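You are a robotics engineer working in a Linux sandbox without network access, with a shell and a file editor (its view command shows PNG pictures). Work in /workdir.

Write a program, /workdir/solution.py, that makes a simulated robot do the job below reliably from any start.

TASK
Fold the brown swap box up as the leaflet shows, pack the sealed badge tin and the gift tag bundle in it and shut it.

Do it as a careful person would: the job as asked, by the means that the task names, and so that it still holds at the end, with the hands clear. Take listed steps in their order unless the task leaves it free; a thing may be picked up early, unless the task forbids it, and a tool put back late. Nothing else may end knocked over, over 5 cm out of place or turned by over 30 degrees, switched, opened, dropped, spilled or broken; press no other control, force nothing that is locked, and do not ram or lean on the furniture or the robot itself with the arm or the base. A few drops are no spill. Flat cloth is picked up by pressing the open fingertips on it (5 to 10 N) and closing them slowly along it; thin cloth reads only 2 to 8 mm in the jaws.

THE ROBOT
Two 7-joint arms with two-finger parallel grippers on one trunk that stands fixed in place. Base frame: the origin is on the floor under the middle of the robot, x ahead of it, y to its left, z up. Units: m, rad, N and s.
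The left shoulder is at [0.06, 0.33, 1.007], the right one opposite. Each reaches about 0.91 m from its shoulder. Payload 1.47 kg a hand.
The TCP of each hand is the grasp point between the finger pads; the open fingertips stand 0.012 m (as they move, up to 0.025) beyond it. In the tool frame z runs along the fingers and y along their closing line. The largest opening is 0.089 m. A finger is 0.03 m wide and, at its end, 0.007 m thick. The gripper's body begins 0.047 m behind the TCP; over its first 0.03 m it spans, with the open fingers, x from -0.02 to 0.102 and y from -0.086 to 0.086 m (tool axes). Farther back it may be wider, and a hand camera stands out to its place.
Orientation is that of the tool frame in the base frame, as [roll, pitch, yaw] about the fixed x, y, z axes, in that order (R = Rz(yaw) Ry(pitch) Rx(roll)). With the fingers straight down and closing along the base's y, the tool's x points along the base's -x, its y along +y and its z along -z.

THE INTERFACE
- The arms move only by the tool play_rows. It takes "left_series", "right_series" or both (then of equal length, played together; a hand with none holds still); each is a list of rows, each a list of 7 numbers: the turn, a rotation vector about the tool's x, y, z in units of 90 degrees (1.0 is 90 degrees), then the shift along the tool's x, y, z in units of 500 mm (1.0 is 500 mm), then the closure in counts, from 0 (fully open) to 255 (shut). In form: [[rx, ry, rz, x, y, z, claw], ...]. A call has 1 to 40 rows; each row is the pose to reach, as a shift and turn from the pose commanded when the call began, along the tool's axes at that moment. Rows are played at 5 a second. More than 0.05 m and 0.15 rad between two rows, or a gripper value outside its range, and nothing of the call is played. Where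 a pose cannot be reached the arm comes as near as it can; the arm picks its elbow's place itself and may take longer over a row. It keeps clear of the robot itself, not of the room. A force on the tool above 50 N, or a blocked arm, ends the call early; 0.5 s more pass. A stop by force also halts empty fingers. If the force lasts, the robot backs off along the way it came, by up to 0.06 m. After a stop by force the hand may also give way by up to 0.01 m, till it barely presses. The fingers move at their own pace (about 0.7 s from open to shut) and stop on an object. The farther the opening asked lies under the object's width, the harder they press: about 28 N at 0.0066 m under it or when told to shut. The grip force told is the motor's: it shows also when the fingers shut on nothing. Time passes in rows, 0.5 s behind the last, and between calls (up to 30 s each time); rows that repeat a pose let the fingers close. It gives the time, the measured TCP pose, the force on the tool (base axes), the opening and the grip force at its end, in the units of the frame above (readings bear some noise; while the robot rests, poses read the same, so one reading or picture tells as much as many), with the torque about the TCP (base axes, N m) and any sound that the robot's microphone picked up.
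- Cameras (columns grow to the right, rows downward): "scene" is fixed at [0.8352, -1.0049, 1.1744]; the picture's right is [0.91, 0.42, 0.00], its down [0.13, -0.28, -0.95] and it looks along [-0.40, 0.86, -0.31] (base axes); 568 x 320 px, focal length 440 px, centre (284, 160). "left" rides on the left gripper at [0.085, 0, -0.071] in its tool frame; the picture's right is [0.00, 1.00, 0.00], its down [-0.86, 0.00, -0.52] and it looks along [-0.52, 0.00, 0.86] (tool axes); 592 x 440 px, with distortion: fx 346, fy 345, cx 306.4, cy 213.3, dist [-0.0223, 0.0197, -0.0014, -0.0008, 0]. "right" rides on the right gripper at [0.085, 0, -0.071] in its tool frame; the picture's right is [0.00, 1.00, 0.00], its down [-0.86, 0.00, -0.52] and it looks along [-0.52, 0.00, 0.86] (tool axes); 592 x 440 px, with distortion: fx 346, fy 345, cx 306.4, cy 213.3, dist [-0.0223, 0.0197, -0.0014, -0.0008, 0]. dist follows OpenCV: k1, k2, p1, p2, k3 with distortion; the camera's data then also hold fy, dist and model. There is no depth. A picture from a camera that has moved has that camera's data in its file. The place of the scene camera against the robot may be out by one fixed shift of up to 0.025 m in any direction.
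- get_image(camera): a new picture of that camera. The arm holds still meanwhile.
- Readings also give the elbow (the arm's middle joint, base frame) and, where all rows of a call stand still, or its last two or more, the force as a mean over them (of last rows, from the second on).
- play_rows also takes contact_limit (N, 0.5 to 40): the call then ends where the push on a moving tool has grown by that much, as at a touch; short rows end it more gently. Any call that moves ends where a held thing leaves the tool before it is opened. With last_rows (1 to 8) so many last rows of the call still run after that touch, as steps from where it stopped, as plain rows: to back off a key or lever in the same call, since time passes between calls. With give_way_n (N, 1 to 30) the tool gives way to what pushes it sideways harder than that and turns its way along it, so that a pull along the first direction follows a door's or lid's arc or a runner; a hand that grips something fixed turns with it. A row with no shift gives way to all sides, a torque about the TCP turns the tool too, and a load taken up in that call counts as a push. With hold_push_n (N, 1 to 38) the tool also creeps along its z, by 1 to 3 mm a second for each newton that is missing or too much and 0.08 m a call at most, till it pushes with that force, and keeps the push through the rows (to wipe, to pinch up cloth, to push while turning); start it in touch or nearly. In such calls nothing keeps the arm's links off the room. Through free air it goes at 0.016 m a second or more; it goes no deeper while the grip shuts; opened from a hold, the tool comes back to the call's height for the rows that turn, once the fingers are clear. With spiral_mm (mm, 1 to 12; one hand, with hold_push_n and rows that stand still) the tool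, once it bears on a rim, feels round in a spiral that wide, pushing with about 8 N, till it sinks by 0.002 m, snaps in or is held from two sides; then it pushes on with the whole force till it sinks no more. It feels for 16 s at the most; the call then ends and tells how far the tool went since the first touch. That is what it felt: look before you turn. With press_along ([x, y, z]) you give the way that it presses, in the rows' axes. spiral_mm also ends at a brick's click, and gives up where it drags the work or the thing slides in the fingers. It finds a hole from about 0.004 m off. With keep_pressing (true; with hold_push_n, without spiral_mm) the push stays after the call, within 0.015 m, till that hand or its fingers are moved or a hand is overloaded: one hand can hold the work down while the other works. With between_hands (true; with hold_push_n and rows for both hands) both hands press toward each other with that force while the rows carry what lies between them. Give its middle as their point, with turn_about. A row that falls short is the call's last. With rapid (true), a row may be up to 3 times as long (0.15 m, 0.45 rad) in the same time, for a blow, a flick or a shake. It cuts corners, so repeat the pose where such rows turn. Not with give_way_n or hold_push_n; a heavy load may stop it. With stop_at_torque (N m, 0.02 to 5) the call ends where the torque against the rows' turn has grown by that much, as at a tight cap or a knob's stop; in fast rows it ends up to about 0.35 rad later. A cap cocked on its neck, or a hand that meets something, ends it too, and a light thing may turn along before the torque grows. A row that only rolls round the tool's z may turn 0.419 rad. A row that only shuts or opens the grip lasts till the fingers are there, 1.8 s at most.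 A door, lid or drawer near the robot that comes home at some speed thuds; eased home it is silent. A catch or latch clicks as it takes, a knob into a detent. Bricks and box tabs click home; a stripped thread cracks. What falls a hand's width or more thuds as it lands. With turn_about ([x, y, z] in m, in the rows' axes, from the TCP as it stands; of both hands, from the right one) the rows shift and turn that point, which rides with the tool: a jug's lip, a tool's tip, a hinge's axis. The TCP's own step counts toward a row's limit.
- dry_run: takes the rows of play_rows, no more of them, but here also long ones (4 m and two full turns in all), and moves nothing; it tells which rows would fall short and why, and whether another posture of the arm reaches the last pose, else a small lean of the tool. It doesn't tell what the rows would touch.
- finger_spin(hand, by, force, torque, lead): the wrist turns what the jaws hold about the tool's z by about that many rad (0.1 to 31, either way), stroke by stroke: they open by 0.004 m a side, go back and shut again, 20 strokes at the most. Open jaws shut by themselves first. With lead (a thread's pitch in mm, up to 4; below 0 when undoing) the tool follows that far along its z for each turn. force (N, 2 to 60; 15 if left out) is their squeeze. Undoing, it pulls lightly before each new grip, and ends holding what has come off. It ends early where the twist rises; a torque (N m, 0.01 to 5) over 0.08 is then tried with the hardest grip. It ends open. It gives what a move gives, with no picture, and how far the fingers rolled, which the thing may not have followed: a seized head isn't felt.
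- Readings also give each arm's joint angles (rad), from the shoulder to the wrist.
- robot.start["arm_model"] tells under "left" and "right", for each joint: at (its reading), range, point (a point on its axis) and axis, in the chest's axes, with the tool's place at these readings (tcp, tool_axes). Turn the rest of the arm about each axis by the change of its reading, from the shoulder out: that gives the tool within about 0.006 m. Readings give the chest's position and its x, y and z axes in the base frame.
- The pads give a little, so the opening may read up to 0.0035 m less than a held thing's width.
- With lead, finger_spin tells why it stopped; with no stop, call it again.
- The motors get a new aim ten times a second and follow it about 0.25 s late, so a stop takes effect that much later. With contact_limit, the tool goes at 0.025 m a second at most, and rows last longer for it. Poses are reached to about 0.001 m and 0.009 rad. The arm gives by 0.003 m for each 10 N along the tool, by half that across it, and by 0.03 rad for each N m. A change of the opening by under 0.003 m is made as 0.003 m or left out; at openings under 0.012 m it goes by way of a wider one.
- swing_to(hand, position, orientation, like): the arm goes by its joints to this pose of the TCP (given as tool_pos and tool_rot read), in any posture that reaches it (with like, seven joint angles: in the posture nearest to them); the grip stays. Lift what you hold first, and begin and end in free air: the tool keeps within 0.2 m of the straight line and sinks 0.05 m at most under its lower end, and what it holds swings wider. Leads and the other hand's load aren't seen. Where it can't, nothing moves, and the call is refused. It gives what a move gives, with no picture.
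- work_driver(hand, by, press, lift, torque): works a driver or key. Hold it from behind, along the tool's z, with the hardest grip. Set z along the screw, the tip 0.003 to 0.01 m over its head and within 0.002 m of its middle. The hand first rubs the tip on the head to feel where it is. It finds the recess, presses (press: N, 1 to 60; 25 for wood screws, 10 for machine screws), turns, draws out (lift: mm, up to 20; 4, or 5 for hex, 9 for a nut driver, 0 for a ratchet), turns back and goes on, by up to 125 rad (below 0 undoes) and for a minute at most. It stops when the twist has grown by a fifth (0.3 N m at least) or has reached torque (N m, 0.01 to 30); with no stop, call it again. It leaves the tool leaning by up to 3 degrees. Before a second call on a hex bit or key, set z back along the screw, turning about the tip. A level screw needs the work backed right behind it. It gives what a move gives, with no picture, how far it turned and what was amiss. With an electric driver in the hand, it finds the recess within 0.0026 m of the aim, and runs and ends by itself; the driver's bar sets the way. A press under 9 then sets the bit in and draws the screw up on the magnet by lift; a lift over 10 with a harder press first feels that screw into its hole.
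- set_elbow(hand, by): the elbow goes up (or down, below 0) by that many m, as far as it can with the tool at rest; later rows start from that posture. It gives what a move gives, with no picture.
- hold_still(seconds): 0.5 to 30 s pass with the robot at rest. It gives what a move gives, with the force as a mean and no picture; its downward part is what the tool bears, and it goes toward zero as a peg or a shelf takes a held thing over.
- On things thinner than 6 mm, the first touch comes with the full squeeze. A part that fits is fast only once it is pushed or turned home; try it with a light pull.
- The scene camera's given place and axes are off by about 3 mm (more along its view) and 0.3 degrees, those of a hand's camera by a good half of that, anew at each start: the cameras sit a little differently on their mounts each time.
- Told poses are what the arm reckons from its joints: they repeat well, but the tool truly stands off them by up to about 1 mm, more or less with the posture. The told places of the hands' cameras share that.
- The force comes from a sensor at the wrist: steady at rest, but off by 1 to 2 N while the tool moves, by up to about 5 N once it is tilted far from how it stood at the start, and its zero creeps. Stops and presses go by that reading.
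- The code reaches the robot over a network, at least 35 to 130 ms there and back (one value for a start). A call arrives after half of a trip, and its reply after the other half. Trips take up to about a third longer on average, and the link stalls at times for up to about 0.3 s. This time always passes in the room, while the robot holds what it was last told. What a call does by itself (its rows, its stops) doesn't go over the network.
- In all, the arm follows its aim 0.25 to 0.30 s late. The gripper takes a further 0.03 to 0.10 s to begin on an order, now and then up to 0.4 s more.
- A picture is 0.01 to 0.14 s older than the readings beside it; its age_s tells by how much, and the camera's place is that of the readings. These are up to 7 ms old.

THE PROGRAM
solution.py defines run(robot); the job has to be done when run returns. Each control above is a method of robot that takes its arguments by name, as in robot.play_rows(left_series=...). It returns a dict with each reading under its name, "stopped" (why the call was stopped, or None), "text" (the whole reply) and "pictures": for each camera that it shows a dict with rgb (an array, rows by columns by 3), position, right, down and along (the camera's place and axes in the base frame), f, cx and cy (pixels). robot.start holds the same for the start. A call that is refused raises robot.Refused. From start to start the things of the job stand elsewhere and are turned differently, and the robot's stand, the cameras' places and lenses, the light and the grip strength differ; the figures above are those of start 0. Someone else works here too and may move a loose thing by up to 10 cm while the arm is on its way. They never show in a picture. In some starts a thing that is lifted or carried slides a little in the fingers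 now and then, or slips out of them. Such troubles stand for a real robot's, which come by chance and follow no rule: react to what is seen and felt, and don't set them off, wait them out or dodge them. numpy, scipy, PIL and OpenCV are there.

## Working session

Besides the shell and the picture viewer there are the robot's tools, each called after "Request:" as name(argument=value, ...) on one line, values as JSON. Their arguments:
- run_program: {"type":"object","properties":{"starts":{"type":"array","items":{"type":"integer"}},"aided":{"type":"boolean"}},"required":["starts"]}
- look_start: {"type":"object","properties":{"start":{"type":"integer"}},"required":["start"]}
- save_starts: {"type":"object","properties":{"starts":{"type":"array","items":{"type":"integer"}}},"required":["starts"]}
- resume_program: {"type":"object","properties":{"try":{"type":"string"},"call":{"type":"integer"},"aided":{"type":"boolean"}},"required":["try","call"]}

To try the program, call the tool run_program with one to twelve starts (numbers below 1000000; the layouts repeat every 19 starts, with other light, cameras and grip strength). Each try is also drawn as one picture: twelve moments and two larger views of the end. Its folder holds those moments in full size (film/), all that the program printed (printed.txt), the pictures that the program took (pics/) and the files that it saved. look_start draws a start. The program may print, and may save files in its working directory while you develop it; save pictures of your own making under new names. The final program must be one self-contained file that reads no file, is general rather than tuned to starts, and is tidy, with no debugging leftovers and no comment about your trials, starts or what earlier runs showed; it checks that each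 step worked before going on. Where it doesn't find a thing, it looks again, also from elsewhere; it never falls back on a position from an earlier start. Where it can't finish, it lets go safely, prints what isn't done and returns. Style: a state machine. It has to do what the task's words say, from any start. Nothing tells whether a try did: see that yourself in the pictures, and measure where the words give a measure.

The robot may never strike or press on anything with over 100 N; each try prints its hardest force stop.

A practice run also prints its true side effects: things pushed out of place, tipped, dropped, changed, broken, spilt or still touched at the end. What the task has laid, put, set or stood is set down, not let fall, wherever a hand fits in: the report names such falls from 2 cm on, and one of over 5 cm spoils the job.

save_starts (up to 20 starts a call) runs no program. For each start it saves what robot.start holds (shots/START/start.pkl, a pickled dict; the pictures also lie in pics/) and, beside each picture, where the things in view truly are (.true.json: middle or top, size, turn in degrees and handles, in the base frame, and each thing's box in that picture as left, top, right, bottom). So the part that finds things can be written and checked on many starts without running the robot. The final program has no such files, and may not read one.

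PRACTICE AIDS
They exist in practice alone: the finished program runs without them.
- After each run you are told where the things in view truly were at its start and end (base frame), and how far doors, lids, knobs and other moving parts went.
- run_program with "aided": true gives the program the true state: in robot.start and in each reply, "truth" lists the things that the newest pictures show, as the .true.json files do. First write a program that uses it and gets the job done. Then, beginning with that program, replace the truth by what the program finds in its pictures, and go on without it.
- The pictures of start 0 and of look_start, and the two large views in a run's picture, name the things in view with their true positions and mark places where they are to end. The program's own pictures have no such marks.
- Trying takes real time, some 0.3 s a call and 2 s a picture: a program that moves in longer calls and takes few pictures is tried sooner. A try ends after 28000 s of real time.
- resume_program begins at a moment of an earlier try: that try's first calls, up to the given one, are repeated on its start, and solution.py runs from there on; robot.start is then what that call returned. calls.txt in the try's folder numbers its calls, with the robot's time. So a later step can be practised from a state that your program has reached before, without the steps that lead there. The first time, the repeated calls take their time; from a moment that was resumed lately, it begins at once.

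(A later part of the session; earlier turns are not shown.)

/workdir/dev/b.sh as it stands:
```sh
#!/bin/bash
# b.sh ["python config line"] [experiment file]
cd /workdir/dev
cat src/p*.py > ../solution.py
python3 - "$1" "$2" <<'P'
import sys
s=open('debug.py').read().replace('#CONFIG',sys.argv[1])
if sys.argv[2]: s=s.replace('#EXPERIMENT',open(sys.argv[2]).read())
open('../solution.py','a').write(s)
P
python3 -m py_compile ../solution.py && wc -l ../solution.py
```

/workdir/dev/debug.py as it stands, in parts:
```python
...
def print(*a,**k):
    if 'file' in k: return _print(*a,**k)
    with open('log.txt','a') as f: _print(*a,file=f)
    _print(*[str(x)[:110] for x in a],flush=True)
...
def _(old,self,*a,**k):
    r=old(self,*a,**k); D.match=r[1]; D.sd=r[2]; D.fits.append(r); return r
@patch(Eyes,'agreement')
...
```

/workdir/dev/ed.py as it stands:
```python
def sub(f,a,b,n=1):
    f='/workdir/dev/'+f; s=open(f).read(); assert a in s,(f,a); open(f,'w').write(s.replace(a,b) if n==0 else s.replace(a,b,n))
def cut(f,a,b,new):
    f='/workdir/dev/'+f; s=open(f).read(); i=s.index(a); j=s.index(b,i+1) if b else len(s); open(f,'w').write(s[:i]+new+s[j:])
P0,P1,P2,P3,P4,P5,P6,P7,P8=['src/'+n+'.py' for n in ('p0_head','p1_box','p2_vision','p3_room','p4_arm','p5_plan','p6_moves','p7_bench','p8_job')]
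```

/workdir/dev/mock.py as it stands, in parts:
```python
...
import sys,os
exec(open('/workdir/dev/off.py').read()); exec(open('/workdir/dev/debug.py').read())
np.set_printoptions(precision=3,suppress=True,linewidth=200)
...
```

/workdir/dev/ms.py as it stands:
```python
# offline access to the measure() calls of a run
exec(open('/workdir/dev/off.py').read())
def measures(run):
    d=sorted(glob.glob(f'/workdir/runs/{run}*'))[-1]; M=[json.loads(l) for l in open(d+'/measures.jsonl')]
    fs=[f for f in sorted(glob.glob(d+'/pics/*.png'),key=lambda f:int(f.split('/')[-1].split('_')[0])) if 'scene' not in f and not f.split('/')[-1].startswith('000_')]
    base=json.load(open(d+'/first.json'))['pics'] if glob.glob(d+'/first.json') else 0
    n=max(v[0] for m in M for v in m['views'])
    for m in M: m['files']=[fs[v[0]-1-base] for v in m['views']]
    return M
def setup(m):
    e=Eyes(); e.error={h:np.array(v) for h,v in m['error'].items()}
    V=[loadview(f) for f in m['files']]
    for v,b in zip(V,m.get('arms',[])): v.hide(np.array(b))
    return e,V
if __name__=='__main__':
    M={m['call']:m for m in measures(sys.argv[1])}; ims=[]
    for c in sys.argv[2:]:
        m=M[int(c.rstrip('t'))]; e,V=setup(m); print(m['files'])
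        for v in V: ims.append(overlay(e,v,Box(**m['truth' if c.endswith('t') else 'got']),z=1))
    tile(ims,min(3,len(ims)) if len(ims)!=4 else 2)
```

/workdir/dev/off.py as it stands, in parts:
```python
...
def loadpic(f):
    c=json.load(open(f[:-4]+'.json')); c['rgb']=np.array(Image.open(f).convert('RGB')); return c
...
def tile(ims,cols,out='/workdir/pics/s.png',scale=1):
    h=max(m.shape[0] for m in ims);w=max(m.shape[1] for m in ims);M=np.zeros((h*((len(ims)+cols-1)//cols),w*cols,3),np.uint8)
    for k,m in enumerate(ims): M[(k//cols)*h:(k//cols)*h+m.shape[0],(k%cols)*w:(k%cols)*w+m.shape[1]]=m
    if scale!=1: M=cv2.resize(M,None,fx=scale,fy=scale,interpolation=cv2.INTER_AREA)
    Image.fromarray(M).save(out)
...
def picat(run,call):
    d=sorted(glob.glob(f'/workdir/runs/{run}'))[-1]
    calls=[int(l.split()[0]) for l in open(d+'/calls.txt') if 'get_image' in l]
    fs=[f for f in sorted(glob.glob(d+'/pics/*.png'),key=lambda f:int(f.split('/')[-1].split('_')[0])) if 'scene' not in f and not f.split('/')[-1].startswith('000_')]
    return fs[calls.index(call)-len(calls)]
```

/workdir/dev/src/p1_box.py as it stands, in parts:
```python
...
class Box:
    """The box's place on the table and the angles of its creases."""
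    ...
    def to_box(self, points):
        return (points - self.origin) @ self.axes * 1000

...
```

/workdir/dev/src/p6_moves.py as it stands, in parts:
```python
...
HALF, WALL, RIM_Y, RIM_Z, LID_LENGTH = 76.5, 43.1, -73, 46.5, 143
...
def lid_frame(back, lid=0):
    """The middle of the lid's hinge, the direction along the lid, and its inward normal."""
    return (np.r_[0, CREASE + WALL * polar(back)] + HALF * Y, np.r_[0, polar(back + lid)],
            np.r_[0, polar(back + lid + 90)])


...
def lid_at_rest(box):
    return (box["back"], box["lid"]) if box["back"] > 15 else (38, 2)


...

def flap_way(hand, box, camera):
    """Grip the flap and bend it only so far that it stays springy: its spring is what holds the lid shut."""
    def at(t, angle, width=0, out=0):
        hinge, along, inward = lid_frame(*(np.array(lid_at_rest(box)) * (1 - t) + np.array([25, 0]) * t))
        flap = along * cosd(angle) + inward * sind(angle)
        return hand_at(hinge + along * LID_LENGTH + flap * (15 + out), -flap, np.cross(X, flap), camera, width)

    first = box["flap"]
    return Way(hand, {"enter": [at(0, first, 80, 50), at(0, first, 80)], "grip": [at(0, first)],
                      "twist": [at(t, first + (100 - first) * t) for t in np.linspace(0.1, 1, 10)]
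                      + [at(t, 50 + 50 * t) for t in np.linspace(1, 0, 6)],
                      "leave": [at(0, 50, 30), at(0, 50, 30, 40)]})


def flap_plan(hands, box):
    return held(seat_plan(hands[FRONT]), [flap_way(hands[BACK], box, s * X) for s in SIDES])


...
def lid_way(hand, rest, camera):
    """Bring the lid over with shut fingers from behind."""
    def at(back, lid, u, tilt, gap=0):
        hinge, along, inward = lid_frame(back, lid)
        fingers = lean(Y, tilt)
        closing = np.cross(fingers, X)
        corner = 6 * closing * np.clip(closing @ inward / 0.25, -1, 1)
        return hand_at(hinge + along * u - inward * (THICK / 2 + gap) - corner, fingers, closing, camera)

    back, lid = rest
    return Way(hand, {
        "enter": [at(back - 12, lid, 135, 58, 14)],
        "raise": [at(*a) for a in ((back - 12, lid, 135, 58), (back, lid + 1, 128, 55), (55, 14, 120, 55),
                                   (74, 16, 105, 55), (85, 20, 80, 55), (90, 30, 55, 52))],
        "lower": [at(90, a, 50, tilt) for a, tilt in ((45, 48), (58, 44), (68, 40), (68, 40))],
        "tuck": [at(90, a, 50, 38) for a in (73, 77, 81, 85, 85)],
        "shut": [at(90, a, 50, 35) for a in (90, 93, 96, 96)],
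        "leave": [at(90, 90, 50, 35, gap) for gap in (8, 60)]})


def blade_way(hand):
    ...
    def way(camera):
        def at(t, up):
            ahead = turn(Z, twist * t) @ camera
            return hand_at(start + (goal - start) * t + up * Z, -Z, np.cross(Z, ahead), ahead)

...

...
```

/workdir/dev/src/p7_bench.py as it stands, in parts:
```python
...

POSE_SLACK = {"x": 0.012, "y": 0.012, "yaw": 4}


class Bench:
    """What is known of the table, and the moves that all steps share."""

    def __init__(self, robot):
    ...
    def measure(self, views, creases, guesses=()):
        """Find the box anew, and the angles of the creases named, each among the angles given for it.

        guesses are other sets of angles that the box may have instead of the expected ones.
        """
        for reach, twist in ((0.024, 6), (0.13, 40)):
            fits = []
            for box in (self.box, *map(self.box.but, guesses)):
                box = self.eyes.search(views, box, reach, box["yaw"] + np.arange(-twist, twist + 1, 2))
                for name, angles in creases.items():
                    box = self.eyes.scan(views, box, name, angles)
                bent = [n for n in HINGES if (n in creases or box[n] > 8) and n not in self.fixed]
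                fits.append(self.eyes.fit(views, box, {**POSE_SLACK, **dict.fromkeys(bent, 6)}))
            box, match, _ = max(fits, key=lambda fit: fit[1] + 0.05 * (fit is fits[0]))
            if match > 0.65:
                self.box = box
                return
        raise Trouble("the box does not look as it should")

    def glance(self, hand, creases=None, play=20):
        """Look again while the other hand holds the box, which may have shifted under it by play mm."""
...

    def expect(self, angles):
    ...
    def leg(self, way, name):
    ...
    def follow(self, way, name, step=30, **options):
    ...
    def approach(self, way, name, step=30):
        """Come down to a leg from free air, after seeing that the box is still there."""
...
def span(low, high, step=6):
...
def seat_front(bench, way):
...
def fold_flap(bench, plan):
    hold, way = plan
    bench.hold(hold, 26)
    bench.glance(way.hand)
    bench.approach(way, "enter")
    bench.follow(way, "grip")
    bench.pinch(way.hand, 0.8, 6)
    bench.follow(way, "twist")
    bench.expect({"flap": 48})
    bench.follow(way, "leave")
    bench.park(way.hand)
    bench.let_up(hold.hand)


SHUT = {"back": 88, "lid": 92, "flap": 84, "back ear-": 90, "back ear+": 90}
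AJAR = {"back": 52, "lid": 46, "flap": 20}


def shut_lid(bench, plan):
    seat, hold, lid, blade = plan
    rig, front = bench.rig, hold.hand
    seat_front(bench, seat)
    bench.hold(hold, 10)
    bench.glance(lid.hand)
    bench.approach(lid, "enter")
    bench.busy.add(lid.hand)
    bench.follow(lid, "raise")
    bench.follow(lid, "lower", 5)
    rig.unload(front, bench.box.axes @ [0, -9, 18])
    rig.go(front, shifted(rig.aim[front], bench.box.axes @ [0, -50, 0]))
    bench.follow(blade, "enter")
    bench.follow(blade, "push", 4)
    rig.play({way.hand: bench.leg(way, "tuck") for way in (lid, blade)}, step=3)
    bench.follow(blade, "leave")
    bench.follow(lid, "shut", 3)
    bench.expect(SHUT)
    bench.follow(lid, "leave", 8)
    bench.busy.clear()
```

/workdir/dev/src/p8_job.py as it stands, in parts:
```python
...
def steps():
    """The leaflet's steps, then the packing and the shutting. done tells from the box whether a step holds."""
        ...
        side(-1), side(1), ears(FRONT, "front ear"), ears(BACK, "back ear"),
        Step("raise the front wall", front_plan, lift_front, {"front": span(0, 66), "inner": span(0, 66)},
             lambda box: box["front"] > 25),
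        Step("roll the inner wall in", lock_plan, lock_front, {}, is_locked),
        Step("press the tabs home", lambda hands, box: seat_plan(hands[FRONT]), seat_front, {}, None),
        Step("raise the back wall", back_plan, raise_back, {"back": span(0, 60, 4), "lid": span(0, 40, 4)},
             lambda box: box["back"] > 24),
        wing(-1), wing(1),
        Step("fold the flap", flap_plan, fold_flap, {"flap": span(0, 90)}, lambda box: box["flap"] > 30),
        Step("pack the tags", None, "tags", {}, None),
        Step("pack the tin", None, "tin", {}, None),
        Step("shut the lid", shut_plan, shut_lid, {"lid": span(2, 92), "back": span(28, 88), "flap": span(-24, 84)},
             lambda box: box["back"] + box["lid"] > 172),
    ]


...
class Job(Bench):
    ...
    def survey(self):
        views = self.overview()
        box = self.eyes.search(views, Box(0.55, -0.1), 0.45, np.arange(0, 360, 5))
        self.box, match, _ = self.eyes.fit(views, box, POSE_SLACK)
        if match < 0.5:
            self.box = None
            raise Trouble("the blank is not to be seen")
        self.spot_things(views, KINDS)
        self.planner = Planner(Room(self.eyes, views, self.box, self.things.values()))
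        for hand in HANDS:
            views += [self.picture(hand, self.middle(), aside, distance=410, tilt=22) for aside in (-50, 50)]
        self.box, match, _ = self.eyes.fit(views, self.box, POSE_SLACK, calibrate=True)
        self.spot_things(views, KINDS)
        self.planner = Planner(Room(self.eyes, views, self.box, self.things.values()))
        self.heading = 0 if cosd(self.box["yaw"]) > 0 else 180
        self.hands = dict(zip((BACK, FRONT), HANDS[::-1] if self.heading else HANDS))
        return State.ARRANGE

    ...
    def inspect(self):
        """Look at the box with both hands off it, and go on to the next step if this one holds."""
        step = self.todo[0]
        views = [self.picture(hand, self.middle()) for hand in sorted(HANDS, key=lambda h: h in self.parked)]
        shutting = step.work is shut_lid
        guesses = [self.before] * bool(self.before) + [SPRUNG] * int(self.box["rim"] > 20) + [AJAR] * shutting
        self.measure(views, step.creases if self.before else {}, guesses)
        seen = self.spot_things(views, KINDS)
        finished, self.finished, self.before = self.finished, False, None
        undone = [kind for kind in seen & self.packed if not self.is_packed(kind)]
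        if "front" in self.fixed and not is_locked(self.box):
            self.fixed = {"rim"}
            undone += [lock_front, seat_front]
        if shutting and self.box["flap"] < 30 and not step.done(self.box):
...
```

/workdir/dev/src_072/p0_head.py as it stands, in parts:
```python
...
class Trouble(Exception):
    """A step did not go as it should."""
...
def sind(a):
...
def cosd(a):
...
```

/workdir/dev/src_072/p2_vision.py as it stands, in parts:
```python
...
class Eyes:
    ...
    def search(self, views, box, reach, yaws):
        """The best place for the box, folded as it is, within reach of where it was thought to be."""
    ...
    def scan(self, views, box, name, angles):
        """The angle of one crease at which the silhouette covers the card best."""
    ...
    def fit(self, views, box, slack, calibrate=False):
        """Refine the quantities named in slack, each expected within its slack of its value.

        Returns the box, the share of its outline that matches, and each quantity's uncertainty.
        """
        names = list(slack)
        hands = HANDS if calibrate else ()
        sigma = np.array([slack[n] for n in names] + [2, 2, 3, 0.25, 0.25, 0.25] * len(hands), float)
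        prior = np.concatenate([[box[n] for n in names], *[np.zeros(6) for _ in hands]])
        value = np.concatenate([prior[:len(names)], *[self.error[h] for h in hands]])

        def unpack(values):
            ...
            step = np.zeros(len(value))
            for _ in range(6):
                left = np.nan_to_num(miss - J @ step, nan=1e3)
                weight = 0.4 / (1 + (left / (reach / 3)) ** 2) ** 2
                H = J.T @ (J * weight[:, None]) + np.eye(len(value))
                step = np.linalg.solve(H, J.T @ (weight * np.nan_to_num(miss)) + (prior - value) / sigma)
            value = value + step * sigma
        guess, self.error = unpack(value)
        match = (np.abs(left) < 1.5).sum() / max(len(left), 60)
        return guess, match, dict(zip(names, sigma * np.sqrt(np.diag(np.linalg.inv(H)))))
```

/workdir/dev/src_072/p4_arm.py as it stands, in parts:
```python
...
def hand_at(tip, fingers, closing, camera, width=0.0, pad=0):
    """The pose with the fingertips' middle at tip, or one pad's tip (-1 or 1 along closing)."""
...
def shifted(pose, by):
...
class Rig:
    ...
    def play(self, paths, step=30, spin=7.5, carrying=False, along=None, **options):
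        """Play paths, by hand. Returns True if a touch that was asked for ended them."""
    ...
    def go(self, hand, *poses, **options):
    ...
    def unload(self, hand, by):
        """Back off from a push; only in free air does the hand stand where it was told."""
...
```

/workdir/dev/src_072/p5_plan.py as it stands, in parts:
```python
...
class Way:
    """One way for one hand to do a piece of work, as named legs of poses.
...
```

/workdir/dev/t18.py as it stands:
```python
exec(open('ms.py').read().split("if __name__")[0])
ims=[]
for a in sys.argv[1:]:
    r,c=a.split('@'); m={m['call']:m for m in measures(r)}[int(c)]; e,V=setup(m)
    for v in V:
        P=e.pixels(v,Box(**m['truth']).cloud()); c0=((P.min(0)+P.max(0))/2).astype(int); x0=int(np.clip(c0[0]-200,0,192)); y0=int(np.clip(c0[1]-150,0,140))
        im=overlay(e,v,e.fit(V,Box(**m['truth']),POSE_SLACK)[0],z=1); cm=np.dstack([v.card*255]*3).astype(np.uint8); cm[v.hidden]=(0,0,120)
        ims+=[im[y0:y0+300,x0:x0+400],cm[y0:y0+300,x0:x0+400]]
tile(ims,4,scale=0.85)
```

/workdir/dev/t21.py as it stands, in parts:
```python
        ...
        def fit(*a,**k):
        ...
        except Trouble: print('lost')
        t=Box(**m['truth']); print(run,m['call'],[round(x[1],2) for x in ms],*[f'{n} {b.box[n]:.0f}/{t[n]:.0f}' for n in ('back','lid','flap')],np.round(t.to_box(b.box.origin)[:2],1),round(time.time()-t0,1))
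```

View /workdir/pics/s.png

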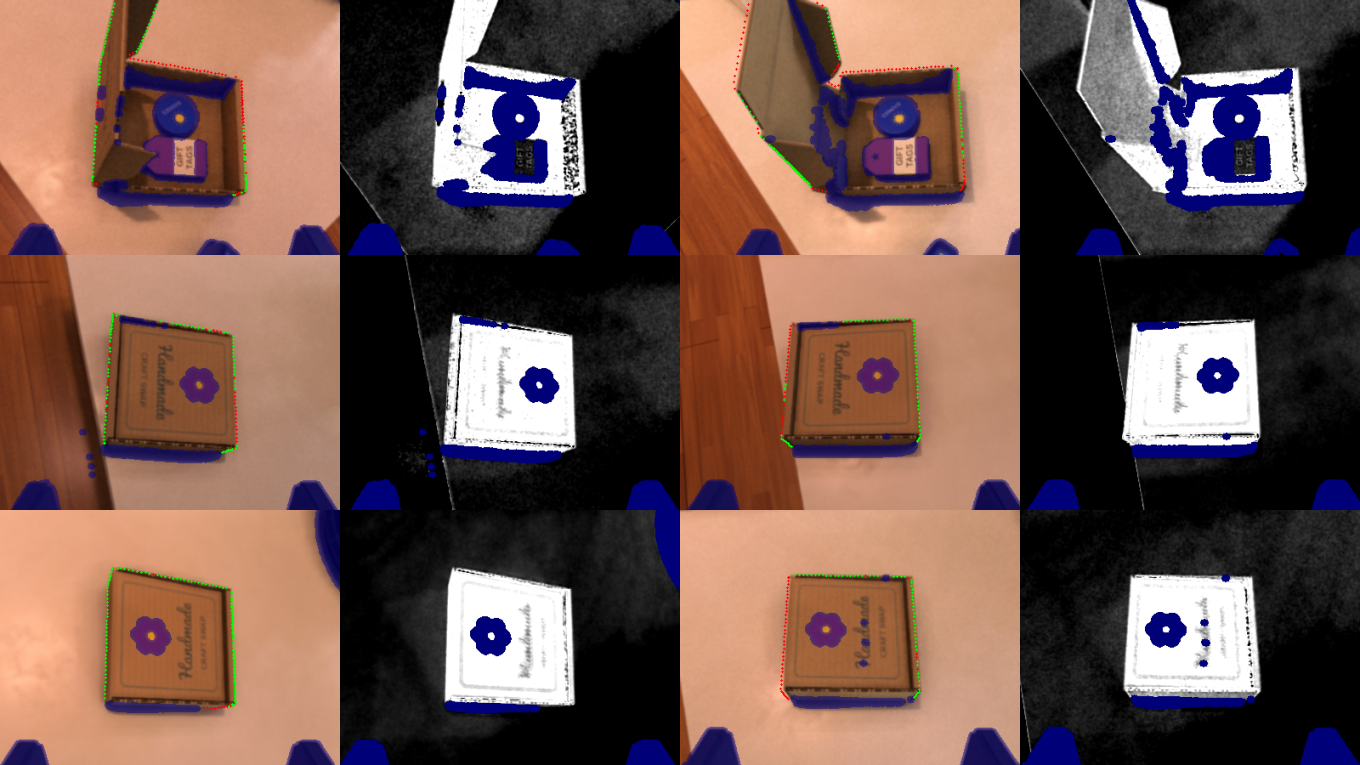

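```bash
cd /workdir/dev; python3 - <<'E'
exec(open('ed.py').read())
sub(P2,"match = (np.abs(left) < 1.5).sum() / max(len(left), 60)","match = np.clip(2 - np.abs(left) / 1.5, 0, 1).sum() / max(len(left), 60)")
sub(P2,'''        return guess, match, dict(zip(names, sigma * np.sqrt(np.diag(np.linalg.inv(H)))))''','''        return guess, match''')
sub(P2,'''        Returns the box, the share of its outline that matches, and each quantity's uncertainty.''','''        Returns the box and the share of its outline that matches.''')
sub(P7,"box, match, _ = max","box, match = max")
sub(P8,"self.box, match, _ = self.eyes.fit(views, box,","self.box, match = self.eyes.fit(views, box,")
sub(P8,"self.box, match, _ = self.eyes.fit(views, self.box,","self.box, _ = self.eyes.fit(views, self.box,")
sub('debug.py',"D.sd=r[2]; ","")
E
sed -i 's/\[round(x\[1\],2) for x in ms\]/[round(float(x[1]),2) for x in ms]/' t21.py; python3 t21.py; python3 t19.py '072_*' | cut -c1-1500; nproc
```

```text
072_start13 739 [0.62, 0.89, 0.55, 0.76] back 48/50 lid 48/46 flap 26/25 [-1.4 -0.1] 0.8
072_start13 744 [0.57, 0.76, 0.54, 0.75] back 51/50 lid 48/46 flap 14/25 [-1.1  0.1] 0.8
072_start16 770 [0.89, 0.85, 0.37, 0.86] back 91/89 lid 92/93 flap 84/87 [2.8 1. ] 0.9
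072_start17 612 [0.88, 0.86, 0.44, 0.86] back 93/88 lid 84/94 flap 64/86 [-1.4  1.2] 0.8
072_start2 601 [0.52, 0.8, 0.55, 0.7] back 46/51 lid 50/45 flap -4/-5 [ 2.9 -1.7] 0.8
072_start2 606 [0.53, 0.75, 0.54, 0.66] back 45/51 lid 51/45 flap -4/-5 [ 3.  -1.4] 0.8
072_start4 659 [0.86, 0.98, 0.3, 0.87] back 90/89 lid 92/94 flap 66/86 [-0.7  0.4] 0.8
072_start6 600 [0.92, 0.92, 0.35, 0.52] back 88/87 lid 92/94 flap 84/86 [ 2.  -0.5] 0.9
072_start9 752 [0.93, 0.95, 0.3, 0.28] back 91/88 lid 92/93 flap 84/86 [0.8 0.2] 0.8
336 match [0.   0.9  0.98] err [1.4 2.3 3.2]
start13@739 m0.00 e0.0 LOST; start13@744 m0.00 e0.0 LOST; start13@749 m0.00 e0.0 LOST; start13@754 m0.66 e1.1 back:88>80/50 lid:92>8/46; start13@759 m0.68 e1.0 back:88>75/50 lid:92>14/46; start13@775 m0.00 e0.0 LOST; start13@784 m0.00 e0.0 LOST; start13@789 m0.00 e0.0 LOST; start16@328 m0.91 e2.3 inner:0>3/34; start2@60 m0.99 e3.4 ; start2@578 m0.93 e3.7 ; start2@601 m0.00 e0.0 LOST; start2@606 m0.00 e0.0 LOST; start2@611 m0.00 e0.0 LOST; start2@616 m0.00 e0.0 LOST; start2@621 m0.00 e0.0 LOST; start2@626 m0.00 e0.0 LOST; start2@631 m0.00 e0.0 LOST; start2@636 m0.00 e0.0 LOST; start4@659 m0.86 e6.7 
2
```

```bash
cd /workdir/dev; python3 - <<'E'
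exec(open('ed.py').read())
sub(P7,"if match > 0.65:","if match > 0.7:")
E
./b.sh "RESUME=('072_start2',591)"
```

```text
2271 ../solution.py
```

Request:
resume_program(try="072_start2", call=591, aided=true)

```text
start 2: the program ran to its end; ended at 1347 s after 65 calls; force stops 0; side effects: none; picture: runs/073_start2/film.png
truly, at the start (base frame, m): brown swap box middle [0.6, 0.011, 0.736], turned -30.0 degrees; sealed badge tin middle [0.878, -0.065, 0.743], turned 90.0 degrees; brown swap box inside top [0.601, 0.012, 0.738], turned -30.0 degrees; gift tag bundle middle [0.476, 0.161, 0.743], turned -24.0 degrees; tape measure case middle [0.389, 0.007, 0.771], turned -30.0 degrees; brown swap box inner wall middle [0.526, -0.117, 0.736], turned to 0.0 degrees (shut 90.0, open 0.0); brown swap box wall top middle [0.538, -0.096, 0.736], turned to 0.0 degrees (shut 90.0, open 0.0); brown swap box left front ear middle [0.465, -0.027, 0.736], turned to -0.0 degrees (shut 90.0, open 0.0); brown swap box front wall middle [0.551, -0.075, 0.736], turned to -0.0 degrees (shut 90.0, open 0.0); brown swap box right front ear middle [0.635, -0.125, 0.736], turned to -0.0 degrees (shut 90.0, open 0.0); brown swap box left back ear middle [0.564, 0.144, 0.736], turned to 0.0 degrees (shut 90.0, open 0.0); brown swap box left side middle [0.515, 0.06, 0.736], turned to 0.0 degrees (shut 90.0, open 0.0); brown swap box left lid wing middle [0.62, 0.223, 0.736], turned to 0.0 degrees (shut 90.0, open 0.0); brown swap box right side middle [0.685, -0.038, 0.736], turned to 0.0 degrees (shut 90.0, open 0.0); brown swap box back wall middle [0.649, 0.096, 0.736], turned to -0.0 degrees (shut 90.0, open 0.0); brown swap box lid middle [0.696,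 0.176, 0.736], turned to 0.0 degrees (shut 90.0, open 0.0)
truly, at the end (base frame, m): brown swap box middle [0.557, 0.072, 0.736], turned 0.0 degrees; sealed badge tin middle [0.585, 0.076, 0.746], turned 130.0 degrees; brown swap box inside top [0.557, 0.074, 0.738], turned 0.0 degrees; gift tag bundle middle [0.521, 0.075, 0.746], turned 0.0 degrees
truly, parts that move: brown swap box inner wall turns from 90 (shut) to 0 (open) degrees: 0 at the start, 0 to 135.3 on the way, 94.9 at the end; brown swap box wall top turns from 90 (shut) to 0 (open) degrees: 0 at the start, -0.8 to 85.3 on the way, 84.1 at the end; brown swap box left front ear turns from 90 (shut) to 0 (open) degrees: -0 at the start, -11.9 to 90.8 on the way, 89.5 at the end; brown swap box front wall turns from 90 (shut) to 0 (open) degrees: -0 at the start, -0.1 to 90.8 on the way, 89.3 at the end; brown swap box right front ear turns from 90 (shut) to 0 (open) degrees: -0 at the start, -5.6 to 90.8 on the way, 89.5 at the end; brown swap box left back ear turns from 90 (shut) to 0 (open) degrees: 0 at the start, -11.9 to 90.1 on the way, 86.8 at the end; brown swap box left side turns from 90 (shut) to 0 (open) degrees: 0 at the start, 0 to 140.9 on the way, 89 at the end; brown swap box left lid wing turns from 90 (shut) to 0 (open) degrees: 0 at the start, -0.2 to 164 on the way, 89.7 at the end
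Trying to fold the flap: there is no room for this move
Trying to fold the flap: there is no room for this move
Trying to fold the flap: there is no room for this move
Trying to fold the flap: there is no room for this move
Trying to fold the flap: there is no room for this move
Trying to fold the flap: there is no room for this move
Trying to fold the flap: there is no room for this move
Trying to fold the flap: there is no room for this move
Not done: fold the flap; shut the lid.
```

```bash
cd /workdir/runs; ls | tail -3; head -20 073_start2/log.txt | cut -c1-200
```

```text
072_start6
072_start9
073_start2
[601]   see l83+r84 m=0.86 err(1.4,-1.5,0.1) BE+ 98/87 BW 46/51 LID 51/45 FL -9/-5
[601]   slide (0.556,0.061,7) -> (0.555,0.070,0)
[609]     l grip [-2, 0, 6] BE-=87 BE+=87 BW=49 off(-2,-2,0)
[610]     pinch 2.8 off(-2,-2,0)
[620]   see l86+r87 m=0.85 err(1.0,0.7,0.1) BE+ 98/87
[620] == fold the flap  t=1273
[620]     cost 555 1l:grip{arms: 555}
Trying to fold the flap: there is no room for this move
[620] == recover LID=45
[625]   see r88+l89 m=0.90 err(0.6,0.7,-0.1) BE+ 98/87 W- 97/90 FL -1/-5
[625] == fold the flap  t=1282
[625]     cost 578 1l:grip{arms: 578}
Trying to fold the flap: there is no room for this move
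[625] == recover 
[630]   see l90+r91 m=0.90 err(0.4,1.0,0.2) BE+ 98/87 W- 98/90 FL -1/-5
[630] == fold the flap  t=1292
[630]     cost 577 1l:grip{arms: 577}
Trying to fold the flap: there is no room for this move
[630] == recover 
[635]   see r92+l93 m=0.91 err(0.7,0.9,-0.1) BE+ 98/87 W- 99/90 FL -0/-5
```

```bash
cd /workdir/dev; python3 - <<'E'
exec(open('ed.py').read())
cut(P6,'def flap_way','def flap_plan','''def flap_way(hand, box, camera):
    """Grip the flap and bend it only so far that it stays springy: its spring is what holds the lid shut."""
    def at(state, width=0, out=0):
        hinge, along, inward = lid_frame(*state[:2])
        flap = along * cosd(state[2]) + inward * sind(state[2])
        return hand_at(hinge + along * LID_LENGTH + flap * (15 + out), -flap, np.cross(X, flap), camera, width)

    rest = lid_at_rest(box)
    first, bent, last = (*rest, box["flap"]), (25, 0, 100), (*np.minimum(rest, (40, 12)), 50)
    return Way(hand, {"enter": [at(first, 80, 50), at(first, 80)], "grip": [at(first)],
                      "twist": [at(state) for state in (*np.linspace(first, bent, 11)[1:], *np.linspace(bent, last, 6))],
                      "leave": [at(last, 30), at(last, 30, 40)]}, rest=last)


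''')
sub(P7,'''    bench.expect({"flap": 48})''','''    bench.expect(dict(zip(("back", "lid", "flap"), way.rest)))''')
sub(P8,'''{"flap": span(0, 90)}, lambda''','''{"lid": span(0, 40, 4), "flap": span(0, 90)},
             lambda''')
E
./b.sh "RESUME=('072_start2',591)"
```

```text
2272 ../solution.py
```

Request:
resume_program(try="072_start2", call=591, aided=true)

```text
start 2: the program ran to its end; ended at 1825 s after 302 calls; force stops 1, the hardest at 50 N; side effects: none; picture: runs/074_start2/film.png
truly, at the start (base frame, m): brown swap box middle [0.6, 0.011, 0.736], turned -30.0 degrees; sealed badge tin middle [0.878, -0.065, 0.743], turned 90.0 degrees; brown swap box inside top [0.601, 0.012, 0.738], turned -30.0 degrees; gift tag bundle middle [0.476, 0.161, 0.743], turned -24.0 degrees; tape measure case middle [0.389, 0.007, 0.771], turned -30.0 degrees; brown swap box inner wall middle [0.526, -0.117, 0.736], turned to 0.0 degrees (shut 90.0, open 0.0); brown swap box wall top middle [0.538, -0.096, 0.736], turned to 0.0 degrees (shut 90.0, open 0.0); brown swap box left front ear middle [0.465, -0.027, 0.736], turned to -0.0 degrees (shut 90.0, open 0.0); brown swap box front wall middle [0.551, -0.075, 0.736], turned to -0.0 degrees (shut 90.0, open 0.0); brown swap box right front ear middle [0.635, -0.125, 0.736], turned to -0.0 degrees (shut 90.0, open 0.0); brown swap box left back ear middle [0.564, 0.144, 0.736], turned to 0.0 degrees (shut 90.0, open 0.0); brown swap box left side middle [0.515, 0.06, 0.736], turned to 0.0 degrees (shut 90.0, open 0.0); brown swap box left lid wing middle [0.62, 0.223, 0.736], turned to 0.0 degrees (shut 90.0, open 0.0); brown swap box right side middle [0.685, -0.038, 0.736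], turned to 0.0 degrees (shut 90.0, open 0.0); brown swap box back wall middle [0.649, 0.096, 0.736], turned to -0.0 degrees (shut 90.0, open 0.0); brown swap box lid middle [0.696, 0.176, 0.736], turned to 0.0 degrees (shut 90.0, open 0.0)
truly, at the end (base frame, m): brown swap box middle [0.572, -0.134, 0.736], turned 4.0 degrees; sealed badge tin middle [0.591, -0.122, 0.746], turned 122.0 degrees; brown swap box inside top [0.572, -0.133, 0.738], turned 4.0 degrees; gift tag bundle middle [0.522, -0.121, 0.746], turned 7.0 degrees
truly, parts that move: brown swap box inner wall turns from 90 (shut) to 0 (open) degrees: 0 at the start, 0 to 94.9 on the way, 93.4 at the end; brown swap box wall top turns from 90 (shut) to 0 (open) degrees: 0 at the start, 0 to 87.2 on the way, 85.6 at the end; brown swap box left front ear turns from 90 (shut) to 0 (open) degrees: -0 at the start, -0 to 90.8 on the way, 89.5 at the end; brown swap box front wall turns from 90 (shut) to 0 (open) degrees: -0 at the start, -0 to 90.7 on the way, 89.3 at the end; brown swap box right front ear turns from 90 (shut) to 0 (open) degrees: -0 at the start, -0 to 89.5 on the way, 89.5 at the end; brown swap box left back ear turns from 90 (shut) to 0 (open) degrees: 0 at the start, 0 to 104.1 on the way, 86.7 at the end; brown swap box left side turns from 90 (shut) to 0 (open) degrees: 0 at the start, 0 to 91.6 on the way, 88.7 at the end; brown swap box left lid wing turns from 90 (shut) to 0 (open) degrees: 0 at the start, 0 to 90.6 on the way, 88.2 at the end
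Trying to shut the lid: the box does not look as it should
Trying to shut the lid: the box does not look as it should
Trying to shut the lid: the box does not look as it should
Trying to shut the lid: the box does not look as it should
The try to shut the lid did not hold.
Trying to shut the lid: the box does not look as it should
Trying to shut the lid: the box does not look as it should
Trying to shut the lid: the box does not look as it should
Trying to shut the lid: the box does not look as it should
Trying to shut the lid: the box does not look as it should
Trying to fold the flap: stopped in row 1 (right hand): the force on the tool passed its limit at 50 N (the re
Not done: pack the tags; fold the flap; shut the lid.
```

```bash
cd /workdir/runs; cut -c1-150 074_start2/log.txt | head -75
```

```text
[601]   see l83+r84 m=0.79 err(2.7,-1.7,-0.0) BE+ 98/87 BW 46/51 LID 50/45 FL -5/-5
[601] == fold the flap  t=1237
[607]     r down [-1, 1, 0] BE-=87 BE+=87 BW=51 LID=45 off(3,-2,-0)
[610]   see l86 m=0.95 err(-0.3,0.2,-0.5) BE+ 98/87
[616]     pinch 3.1 
[617]     l twist [1, -2, 0] BW=34 LID=18 FL=48
[618]     l leave [0, 0, 0] LID=29 FL=36
[629]   see r87+l88 m=0.96 err(0.4,0.7,-0.6) BE+ 98/87 LID 32/30 FL 38/36
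[629] == shut the lid  t=1289
[645]   see l91 m=0.92 err(-1.5,3.2,0.2) BE+ 98/87
[649]     l raise [-1, 4, 7] BW=62 LID=65 off(-3,4,0)
[650]     l lower [-8, 22, 40] BE-=101 BE+=103 BW=65 off(-9,15,2)
[653]     r enter [-1, 1, -2] BE-=87 BE+=87 BW=60 LID=54 W-=87 W+=90 off(-5,62,-0)
[654]     r push [0, 0, -1] BW=57 off(-5,66,-0)
[656]     r leave [-1, 0, -1] BW=54 off(-5,79,0)
[657]     l shut [-1, 0, 0] LID=49 off(-5,86,0)
[658]     l leave [-1, 0, 0] BW=47 off(-5,86,0)
[668]   see l92+r93 m=-0.66 err(-5.3,86.2,0.2) BW 88/40 LID 92/42 W- 96/87 FL 84/36
Trying to shut the lid: the box does not look as it should
[668] == recover BW=40 LID=42 off(-5,86,0)
[673]   see r94+l95 m=-0.68 err(-5.3,86.2,0.2) BW 88/40 LID 92/42 W- 96/87 FL 84/36
Trying to shut the lid: the box does not look as it should
[673] == recover off(-5,86,0)
[678]   see l96+r97 m=-0.65 err(-5.3,86.2,0.2) BW 88/40 LID 92/42 W- 96/87 FL 84/36
Trying to shut the lid: the box does not look as it should
[678] == recover off(-5,86,0)
[683]   see r98+l99 m=-0.65 err(-5.3,86.2,0.2) BW 88/40 LID 92/42 W- 96/87 FL 84/36
Trying to shut the lid: the box does not look as it should
[683] == recover off(-5,86,0)
[688]   see l100+r101 m=0.70 err(-1.5,3.4,0.1) BW 42/40 LID 42/42 W- 97/87 FL 29/36
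[688] == fold the flap  t=1413
[688]     cost 7 1l:grip{arms: 7}
[694]     r down [0, 1, -1] off(-2,3,0)
[697]   see l103 m=0.90 err(0.6,3.4,-0.2) W- 97/87
[702]     l grip [-2, 0, 0] FL=32 off(0,3,-0)
[703]     pinch 2.8 off(0,3,-0)
[704]     l twist [0, -1, 0] BW=32 LID=20 FL=49 off(-1,3,0)
[705]     l leave [-1, 0, 0] LID=25 FL=45 off(-1,3,0)
[716]   see r104+l105 m=0.91 err(-1.1,1.8,-1.2) LID 30/25 W- 98/87 FL 46/45
[716] == shut the lid  t=1468
[722]     r down [0, 0, -1] off(-1,2,-1)
[729]     r down [-1, 0, -1] off(-3,2,-1)
[732]   see l108 m=0.93 err(-1.7,3.5,-0.4) W- 98/87
[736]     l raise [0, 2, 4] BW=63 LID=63 off(-2,4,-0)
[737]     l lower [-7, 20, 34] BE-=104 BE+=102 BW=68 off(-9,17,2)
[740]     r enter [0, 0, -2] BE-=87 BE+=87 BW=55 LID=48 W+=87 off(-7,72,-0)
[741]     r push [-1, 0, -2] off(-8,72,-0)
[743]     r leave [-1, 0, -2] off(-8,80,0)
[744]     l shut [-1, 1, 0] BW=52 off(-8,86,-0)
[745]     l leave [-1, 0, 0] BW=48 LID=44 off(-7,87,-0)
[755]   see l109+r110 m=0.72 err(2.4,0.1,-0.0) BW 36/39 LID 42/38 W- 98/86 FL 33/45
The try to shut the lid did not hold.
[755] == shut the lid  t=1548
[760]     r down [0, 0, -1] BW=39 LID=38 off(2,0,-0)
[770]   see l113 m=0.86 err(1.6,3.3,-0.1) W- 99/86 FL 33/45
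[774]     l raise [0, 2, 4] BW=64 LID=63 off(1,4,-0)
[775]     l lower [-2, 14, 26] BE-=104 BE+=104 BW=68 off(-7,20,4)
[778]     r enter [-1, 0, -2] BE-=87 BE+=87 BW=58 LID=50 off(-4,67,-0)
[779]     r push [-1, 0, -2] off(-4,67,-0)
[781]     r leave [-1, 1, -2] BW=54 off(-4,79,-0)
[782]     l shut [0, 0, 0] LID=46 off(-4,86,-0)
[783]     l leave [-1, 0, 0] BW=48 off(-3,87,-0)
[793]   see l114+r115 m=-0.62 err(-3.5,87.3,-0.2) BW 88/39 LID 92/38 W- 99/86 FL 84/44
Trying to shut the lid: the box does not look as it should
[793] == recover BW=39 LID=38 off(-3,87,-0)
[798]   see r116+l117 m=-0.68 err(-3.5,87.3,-0.2) BW 88/39 LID 92/38 W- 99/86 FL 84/44
Trying to shut the lid: the box does not look as it should
[798] == recover off(-3,87,-0)
[803]   see l118+r119 m=-0.68 err(-3.5,87.3,-0.2) BW 88/39 LID 92/38 W- 99/86 FL 84/44
Trying to shut the lid: the box does not look as it should
[803] == recover off(-3,87,-0)
[808]   see r120+l121 m=-0.68 err(-3.5,87.3,-0.2) BW 88/39 LID 92/38 W- 99/86 FL 84/44
Trying to shut the lid: the box does not look as it should
[808] == recover off(-3,87,-0)
[813]   see l122+r123 m=-0.67 err(-3.5,87.3,-0.2) BW 88/39 LID 92/38 W- 99/86 FL 84/44
```

```bash
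cd /workdir/runs; cut -c1-150 074_start2/log.txt | tail -16; tail -22 074_start2/trace.txt | head -14 | cut -c1-150; cd ../dev; python3 t18.py 074_start2@668 074_start2@793 && echo ok
```

```text
[859]     r push [-1, 0, -2] BW=58 off(-3,66,-0)
[861]     r leave [-1, 1, -2] BW=54 LID=48 off(-2,80,-0)
[862]     l shut [-1, 1, 0] BW=50 LID=46 off(-2,88,-0)
[863]     l leave [-1, 1, 0] off(-2,89,-0)
[873]   see l132+r133 m=0.73 err(2.2,0.8,-0.2) BW 37/39 LID 41/38 W- 101/86 FL 28/44
[873]   slide (0.604,-0.212,7) -> (0.570,-0.125,7)
[877]    agreement 0.92
[880]     r grip [0, 0, 7] BW=35 LID=35
[881]     pinch 3.1 
[883]    !! stopped in row 1 (right hand): the force on the tool passed its limit at 50 N (the readings are from after the stop); the commanded pose i
Trying to fold the flap: stopped in row 1 (right hand): the force on the tool passed its limit at 50 N (the readings are from after the stop); the com
[883] == recover BW=28 LID=30 off(-15,8,2)
[892]   see r135+l136 m=0.75 err(-1.9,3.0,-0.4) W- 101/88 FL 28/44
[892] == finish off(-2,3,-0)
Not done: pack the tags; fold the flap; shut the lid.
[893] final S-=89 S+=89 FE-=90 FE+=90 BE-=87 BE+=86 FW=89 WT=86 IW=93 BW=28 LID=30 W-=88 W+=86 FL=44 t=1825
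867 play  L[-3,113,120] w0 F[-1,1,0]  
868 swin  L[-120,170,245] w0 F[-1,0,0] BW=39 LID=38 
869 play  L[-127,173,254] w89 F[-1,0,0]  
871 swin  L[-236,808,305] w89 F[-1,0,0]  
872 swin  R[-163,101,246] w89 F[-2,0,-2]  
874 play  R[-164,100,252] w89 F[-1,1,-2]  
875 swin  R[-120,-4,249] w89 F[-1,0,-1]  
876 play  R[-120,-4,239] w56 F[-1,0,-2]  
878 play  R[-78,1,63] w56 F[-1,0,-2]  
879 play  R[-75,1,19] w56 F[-1,0,2] BW=35 LID=35 
880 play  R[-75,1,20] w4 F[0,0,7] S-=92 
881 play  R[-76,1,20] w3 F[-3,0,8] S-=90 
882 play  R[-76,2,20] w7 F[-8,-26,17]  @(569, -157, -3) 
883 play  R[-92,1,20] w35 F[-1,1,-2] BW=28 LID=30 W-=88 @(586, -132, 5) stopped in row 1 (right hand): the force
ok
```

```bash
cd /workdir/dev; python3 - <<'E'
exec(open('off.py').read())
ims=[loadpic(picat('074_start2',c))['rgb'] for c in (668,870,877,892)]
tile(ims,2,scale=0.7)
E
echo ok
```

```text
ok
```

View /workdir/pics/s.png

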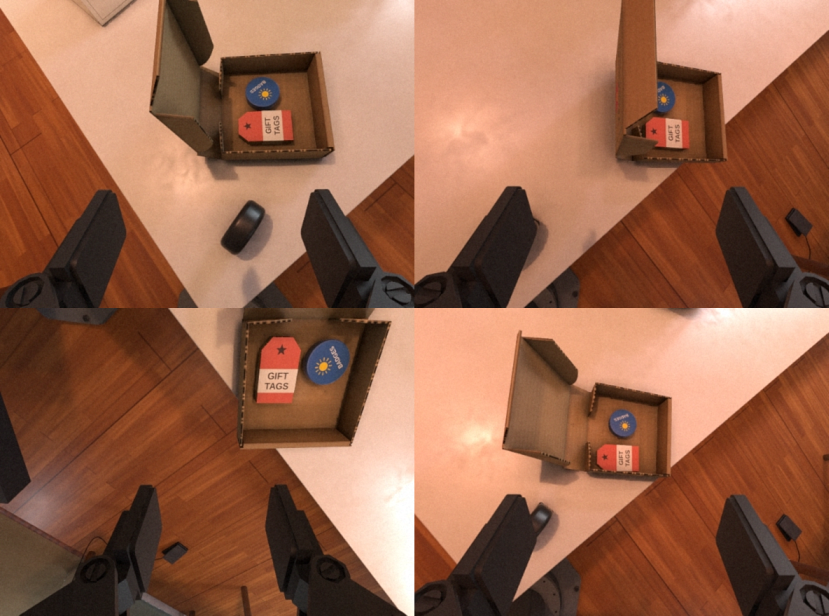

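```bash
cd /workdir/dev; python3 - <<'E'
exec(open('ed.py').read())
sub(P6,'''    back, lid = rest
    return Way(hand, {
        "enter": [at(back - 12, lid, 135, 58, 14)],
        "raise": [at(*a) for a in ((back - 12, lid, 135, 58), (back, lid + 1, 128, 55), (55, 14, 120, 55),
                                   (74, 16, 105, 55), (85, 20, 80, 55), (90, 30, 55, 52))],
        "lower": [at(90, a, 50, tilt) for a, tilt in ((45, 48), (58, 44), (68, 40), (68, 40))],
''','''    back, lid = rest
    if lid < 12:
        rising = (55, 14, 120, 55), (74, 16, 105, 55), (85, 20, 80, 55), (90, 30, 55, 52), (90, 45, 50, 48)
    else:
        # Once it has been bent, the lid's crease is too soft to bring the back wall along: push close to it.
        rising = (62, 30, 115, 55), (64, 30, 55, 55), (72, 30, 12, 55), (92, 30, 12, 52), (92, 48, 26, 48)
    return Way(hand, {
        "enter": [at(back - 12, lid, 135, 58, 14)],
        "raise": [at(*a) for a in ((back - 12, lid, 135, 58), (back, lid + 1, 128, 55), *rising[:-1])],
        "lower": [at(*a) for a in (rising[-1], (90, 58, 50, 44), (90, 68, 50, 40), (90, 68, 50, 40))],
''')
cut(P7,'def shut_lid',None,'''def shut_lid(bench, plan):
    seat, hold, lid, blade = plan
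    rig, front = bench.rig, hold.hand
    seat_front(bench, seat)
    bench.hold(hold, 10)
    bench.glance(lid.hand)
    bench.approach(lid, "enter")
    bench.busy.add(lid.hand)
    bench.follow(lid, "raise")
    if bench.follow(lid, "lower", 5, contact_limit=10):
        raise Trouble("the lid does not come down freely")
    rig.unload(front, bench.box.axes @ [0, -9, 18])
    rig.go(front, shifted(rig.aim[front], bench.box.axes @ [0, -50, 0]))
    bench.follow(blade, "enter")
    bench.follow(blade, "push", 4)
    if rig.play({way.hand: bench.leg(way, "tuck") for way in (lid, blade)}, step=3, contact_limit=10):
        raise Trouble("the flap does not go in")
    bench.follow(blade, "leave")
    bench.follow(lid, "shut", 3)
    bench.expect(SHUT)
    bench.follow(lid, "leave", 8)
    bench.busy.clear()
''')
sub(P7,'AJAR = {"back": 52, "lid": 46, "flap": 20}','AJAR = {"back": 46, "lid": 42, "flap": 30}')
E
cat > t22.py <<'E'
exec(open('ms.py').read().split("if __name__")[0])
for run,calls in (('074_start2',(668,673,755,793,873,892)),('072_start2',(601,606)),('072_start13',(739,744))):
    M={m['call']:m for m in measures(run)}
    for c in calls:
        m=M[c]; e,V=setup(m); b=Bench.__new__(Bench); b.eyes=e; b.box=Box(**m['prior']); b.fixed=set(m['fixed']); ms=[]
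        f=e.fit
        def fit(*a,**k):
            x=f(*a,**k); ms.append(x); return x
        e.fit=fit
        try: b.measure(V,steps()[-1].creases,m['guesses'][:2]+[AJAR])
        except Trouble: print('lost')
        t=Box(**m['truth']); print(run,m['call'],[round(float(x[1]),2) for x in ms],*[f'{n} {ms[-1][0][n]:.0f}/{t[n]:.0f}' for n in ('back','lid','flap','wing-','wing+')],np.round(t.to_box(ms[-1][0].origin)[:2],1))
E
python3 t22.py
```

```text
lost
074_start2 668 [0.44, 0.56, 0.23, 0.4, 0.58, 0.11, 0.66, 0.26] back 41/40 lid 21/42 flap 86/36 wing- 96/87 wing+ 96/90 [ -1.8 -41.4]
lost
074_start2 673 [0.49, 0.37, 0.25, 0.13, 0.61, 0.12, 0.68, 0.25] back 42/40 lid 21/42 flap 85/36 wing- 96/87 wing+ 95/90 [ -2. -40.]
lost
074_start2 755 [0.47, 0.4, 0.29, 0.42, 0.58, 0.17, 0.57, 0.62] back 44/39 lid 32/38 flap 40/45 wing- 99/86 wing+ 96/87 [-0.5  2.6]
lost
074_start2 793 [0.33, 0.09, 0.28, 0.38, 0.45, 0.39, 0.42, 0.69] back 36/39 lid 42/38 flap 31/44 wing- 99/86 wing+ 87/86 [1.9 0.4]
074_start2 873 [0.35, 0.11, 0.24, 0.35, 0.65, 0.32, 0.46, 0.73] back 36/39 lid 42/38 flap 30/44 wing- 101/86 wing+ 88/86 [2.3 0.1]
074_start2 892 [0.82, 0.45, 0.49] back 40/28 lid 31/30 flap 53/44 wing- 101/88 wing+ 88/86 [-2.3 31.3]
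072_start2 601 [0.52, 0.8, 0.55, 0.67] back 53/51 lid 43/45 flap 0/-5 wing- 94/91 wing+ 90/93 [3.2 2.6]
072_start2 606 [0.53, 0.75, 0.54, 0.67] back 53/51 lid 43/45 flap -3/-5 wing- 93/91 wing+ 81/93 [-1.5  3.2]
072_start13 739 [0.62, 0.89, 0.55, 0.72] back 52/50 lid 47/46 flap 15/25 wing- 94/94 wing+ 90/92 [-0.6 -0.1]
072_start13 744 [0.57, 0.76, 0.54, 0.75] back 51/50 lid 48/46 flap 14/25 wing- 94/94 wing+ 90/92 [-1.1  0.1]
```

```bash
cd /workdir/dev; python3 - <<'E'
exec(open('ed.py').read())
sub(P7,'''                box = self.eyes.search(views, box, reach, box["yaw"] + np.arange(-twist, twist + 1, 2))
                for name, angles in creases.items():
                    box = self.eyes.scan(views, box, name, angles)
''','''                for scale in (1, 0.34):
                    box = self.eyes.search(views, box, reach * scale, box["yaw"] + 2 * symmetric(twist * scale / 2))
                    for name, angles in creases.items():
                        box = self.eyes.scan(views, box, name, angles)
''')
sub(P7,'''POSE_SLACK = {"x": 0.012, "y": 0.012, "yaw": 4}
''','''POSE_SLACK = {"x": 0.012, "y": 0.012, "yaw": 4}


def symmetric(count):
    return np.arange(-round(count), round(count) + 1)
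''')
sub(P7,'AJAR = {"back": 46, "lid": 42, "flap": 30}','AJAR = [{"back": back, "lid": lid, "flap": 30} for back, lid in ((38, 30), (42, 42), (52, 46), (66, 60))]')
sub(P8,'[AJAR] * shutting','AJAR * shutting')
sub(P8,'''{"lid": span(2, 92), "back": span(28, 88), "flap": span(-24, 84)}''','''{"lid": span(2, 92, 3), "back": span(28, 88, 3), "flap": span(-24, 84)}''')
E
sed -i "s/+\[AJAR\]/+AJAR/; s/ms\[-1\]\[0\]/b.box/g; s/\[round(float(x\[1\]),2) for x in ms\]/len(ms),round(float(max(x[1] for x in ms)),2)/" t22.py; sed -i "s/+\[AJAR\]/+AJAR/" t21.py; python3 t22.py; python3 t21.py | tail -7
```

```text
074_start2 668 14 0.71 back 42/40 lid 41/42 flap 29/36 wing- 97/87 wing+ 93/90 [-1.5  3.1]
074_start2 673 14 0.74 back 42/40 lid 41/42 flap 54/36 wing- 97/87 wing+ 93/90 [-1.6  2.9]
lost
074_start2 755 14 0.72 back 88/39 lid 92/38 flap 84/45 wing- 98/86 wing+ 91/87 [-6.9 87.5]
lost
074_start2 793 14 0.69 back 88/39 lid 92/38 flap 84/44 wing- 99/86 wing+ 90/86 [-3.5 87.3]
074_start2 873 14 0.74 back 84/39 lid 92/38 flap 44/44 wing- 100/86 wing+ 91/86 [-1.5  3.1]
074_start2 892 6 0.83 back 26/28 lid 31/30 flap 46/44 wing- 102/88 wing+ 87/86 [1.3 0.6]
072_start2 601 7 0.85 back 46/51 lid 51/45 flap -6/-5 wing- 95/91 wing+ 89/93 [ 2.3 -1.6]
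072_start2 606 7 0.78 back 45/51 lid 51/45 flap -5/-5 wing- 95/91 wing+ 89/93 [ 2.8 -1.5]
072_start13 739 7 0.9 back 46/50 lid 50/46 flap 25/25 wing- 94/94 wing+ 90/92 [-1.5 -0.1]
072_start13 744 7 0.94 back 47/50 lid 50/46 flap 25/25 wing- 94/94 wing+ 90/92 [-1.5  0.1]
072_start16 770 [0.89, 0.85, 0.37, 0.9, 0.9, 0.9, 0.87] back 91/89 lid 92/93 flap 84/87 [2.8 1. ] 3.3
072_start17 612 [0.88, 0.88, 0.44, 0.88, 0.88, 0.88, 0.88] back 93/88 lid 84/94 flap 64/86 [-1.4  1.2] 3.2
072_start2 601 [0.53, 0.85, 0.55, 0.68, 0.69, 0.7, 0.54] back 46/51 lid 51/45 flap -6/-5 [ 2.3 -1.6] 3.1
072_start2 606 [0.51, 0.78, 0.55, 0.64, 0.65, 0.66, 0.54] back 45/51 lid 51/45 flap -5/-5 [ 2.8 -1.5] 3.1
072_start4 659 [0.87, 0.98, 0.3, 0.87, 0.87, 0.88, 0.86] back 90/89 lid 92/94 flap 66/86 [-0.7  0.4] 3.1
072_start6 600 [0.92, 0.92, 0.35, 0.92, 0.38, 0.92, 0.92] back 88/87 lid 92/94 flap 84/86 [ 2.  -0.5] 3.1
072_start9 752 [0.93, 0.95, 0.3, 0.93, 0.93, 0.27, 0.93] back 91/88 lid 92/93 flap 84/86 [0.8 0.2] 3.1
```

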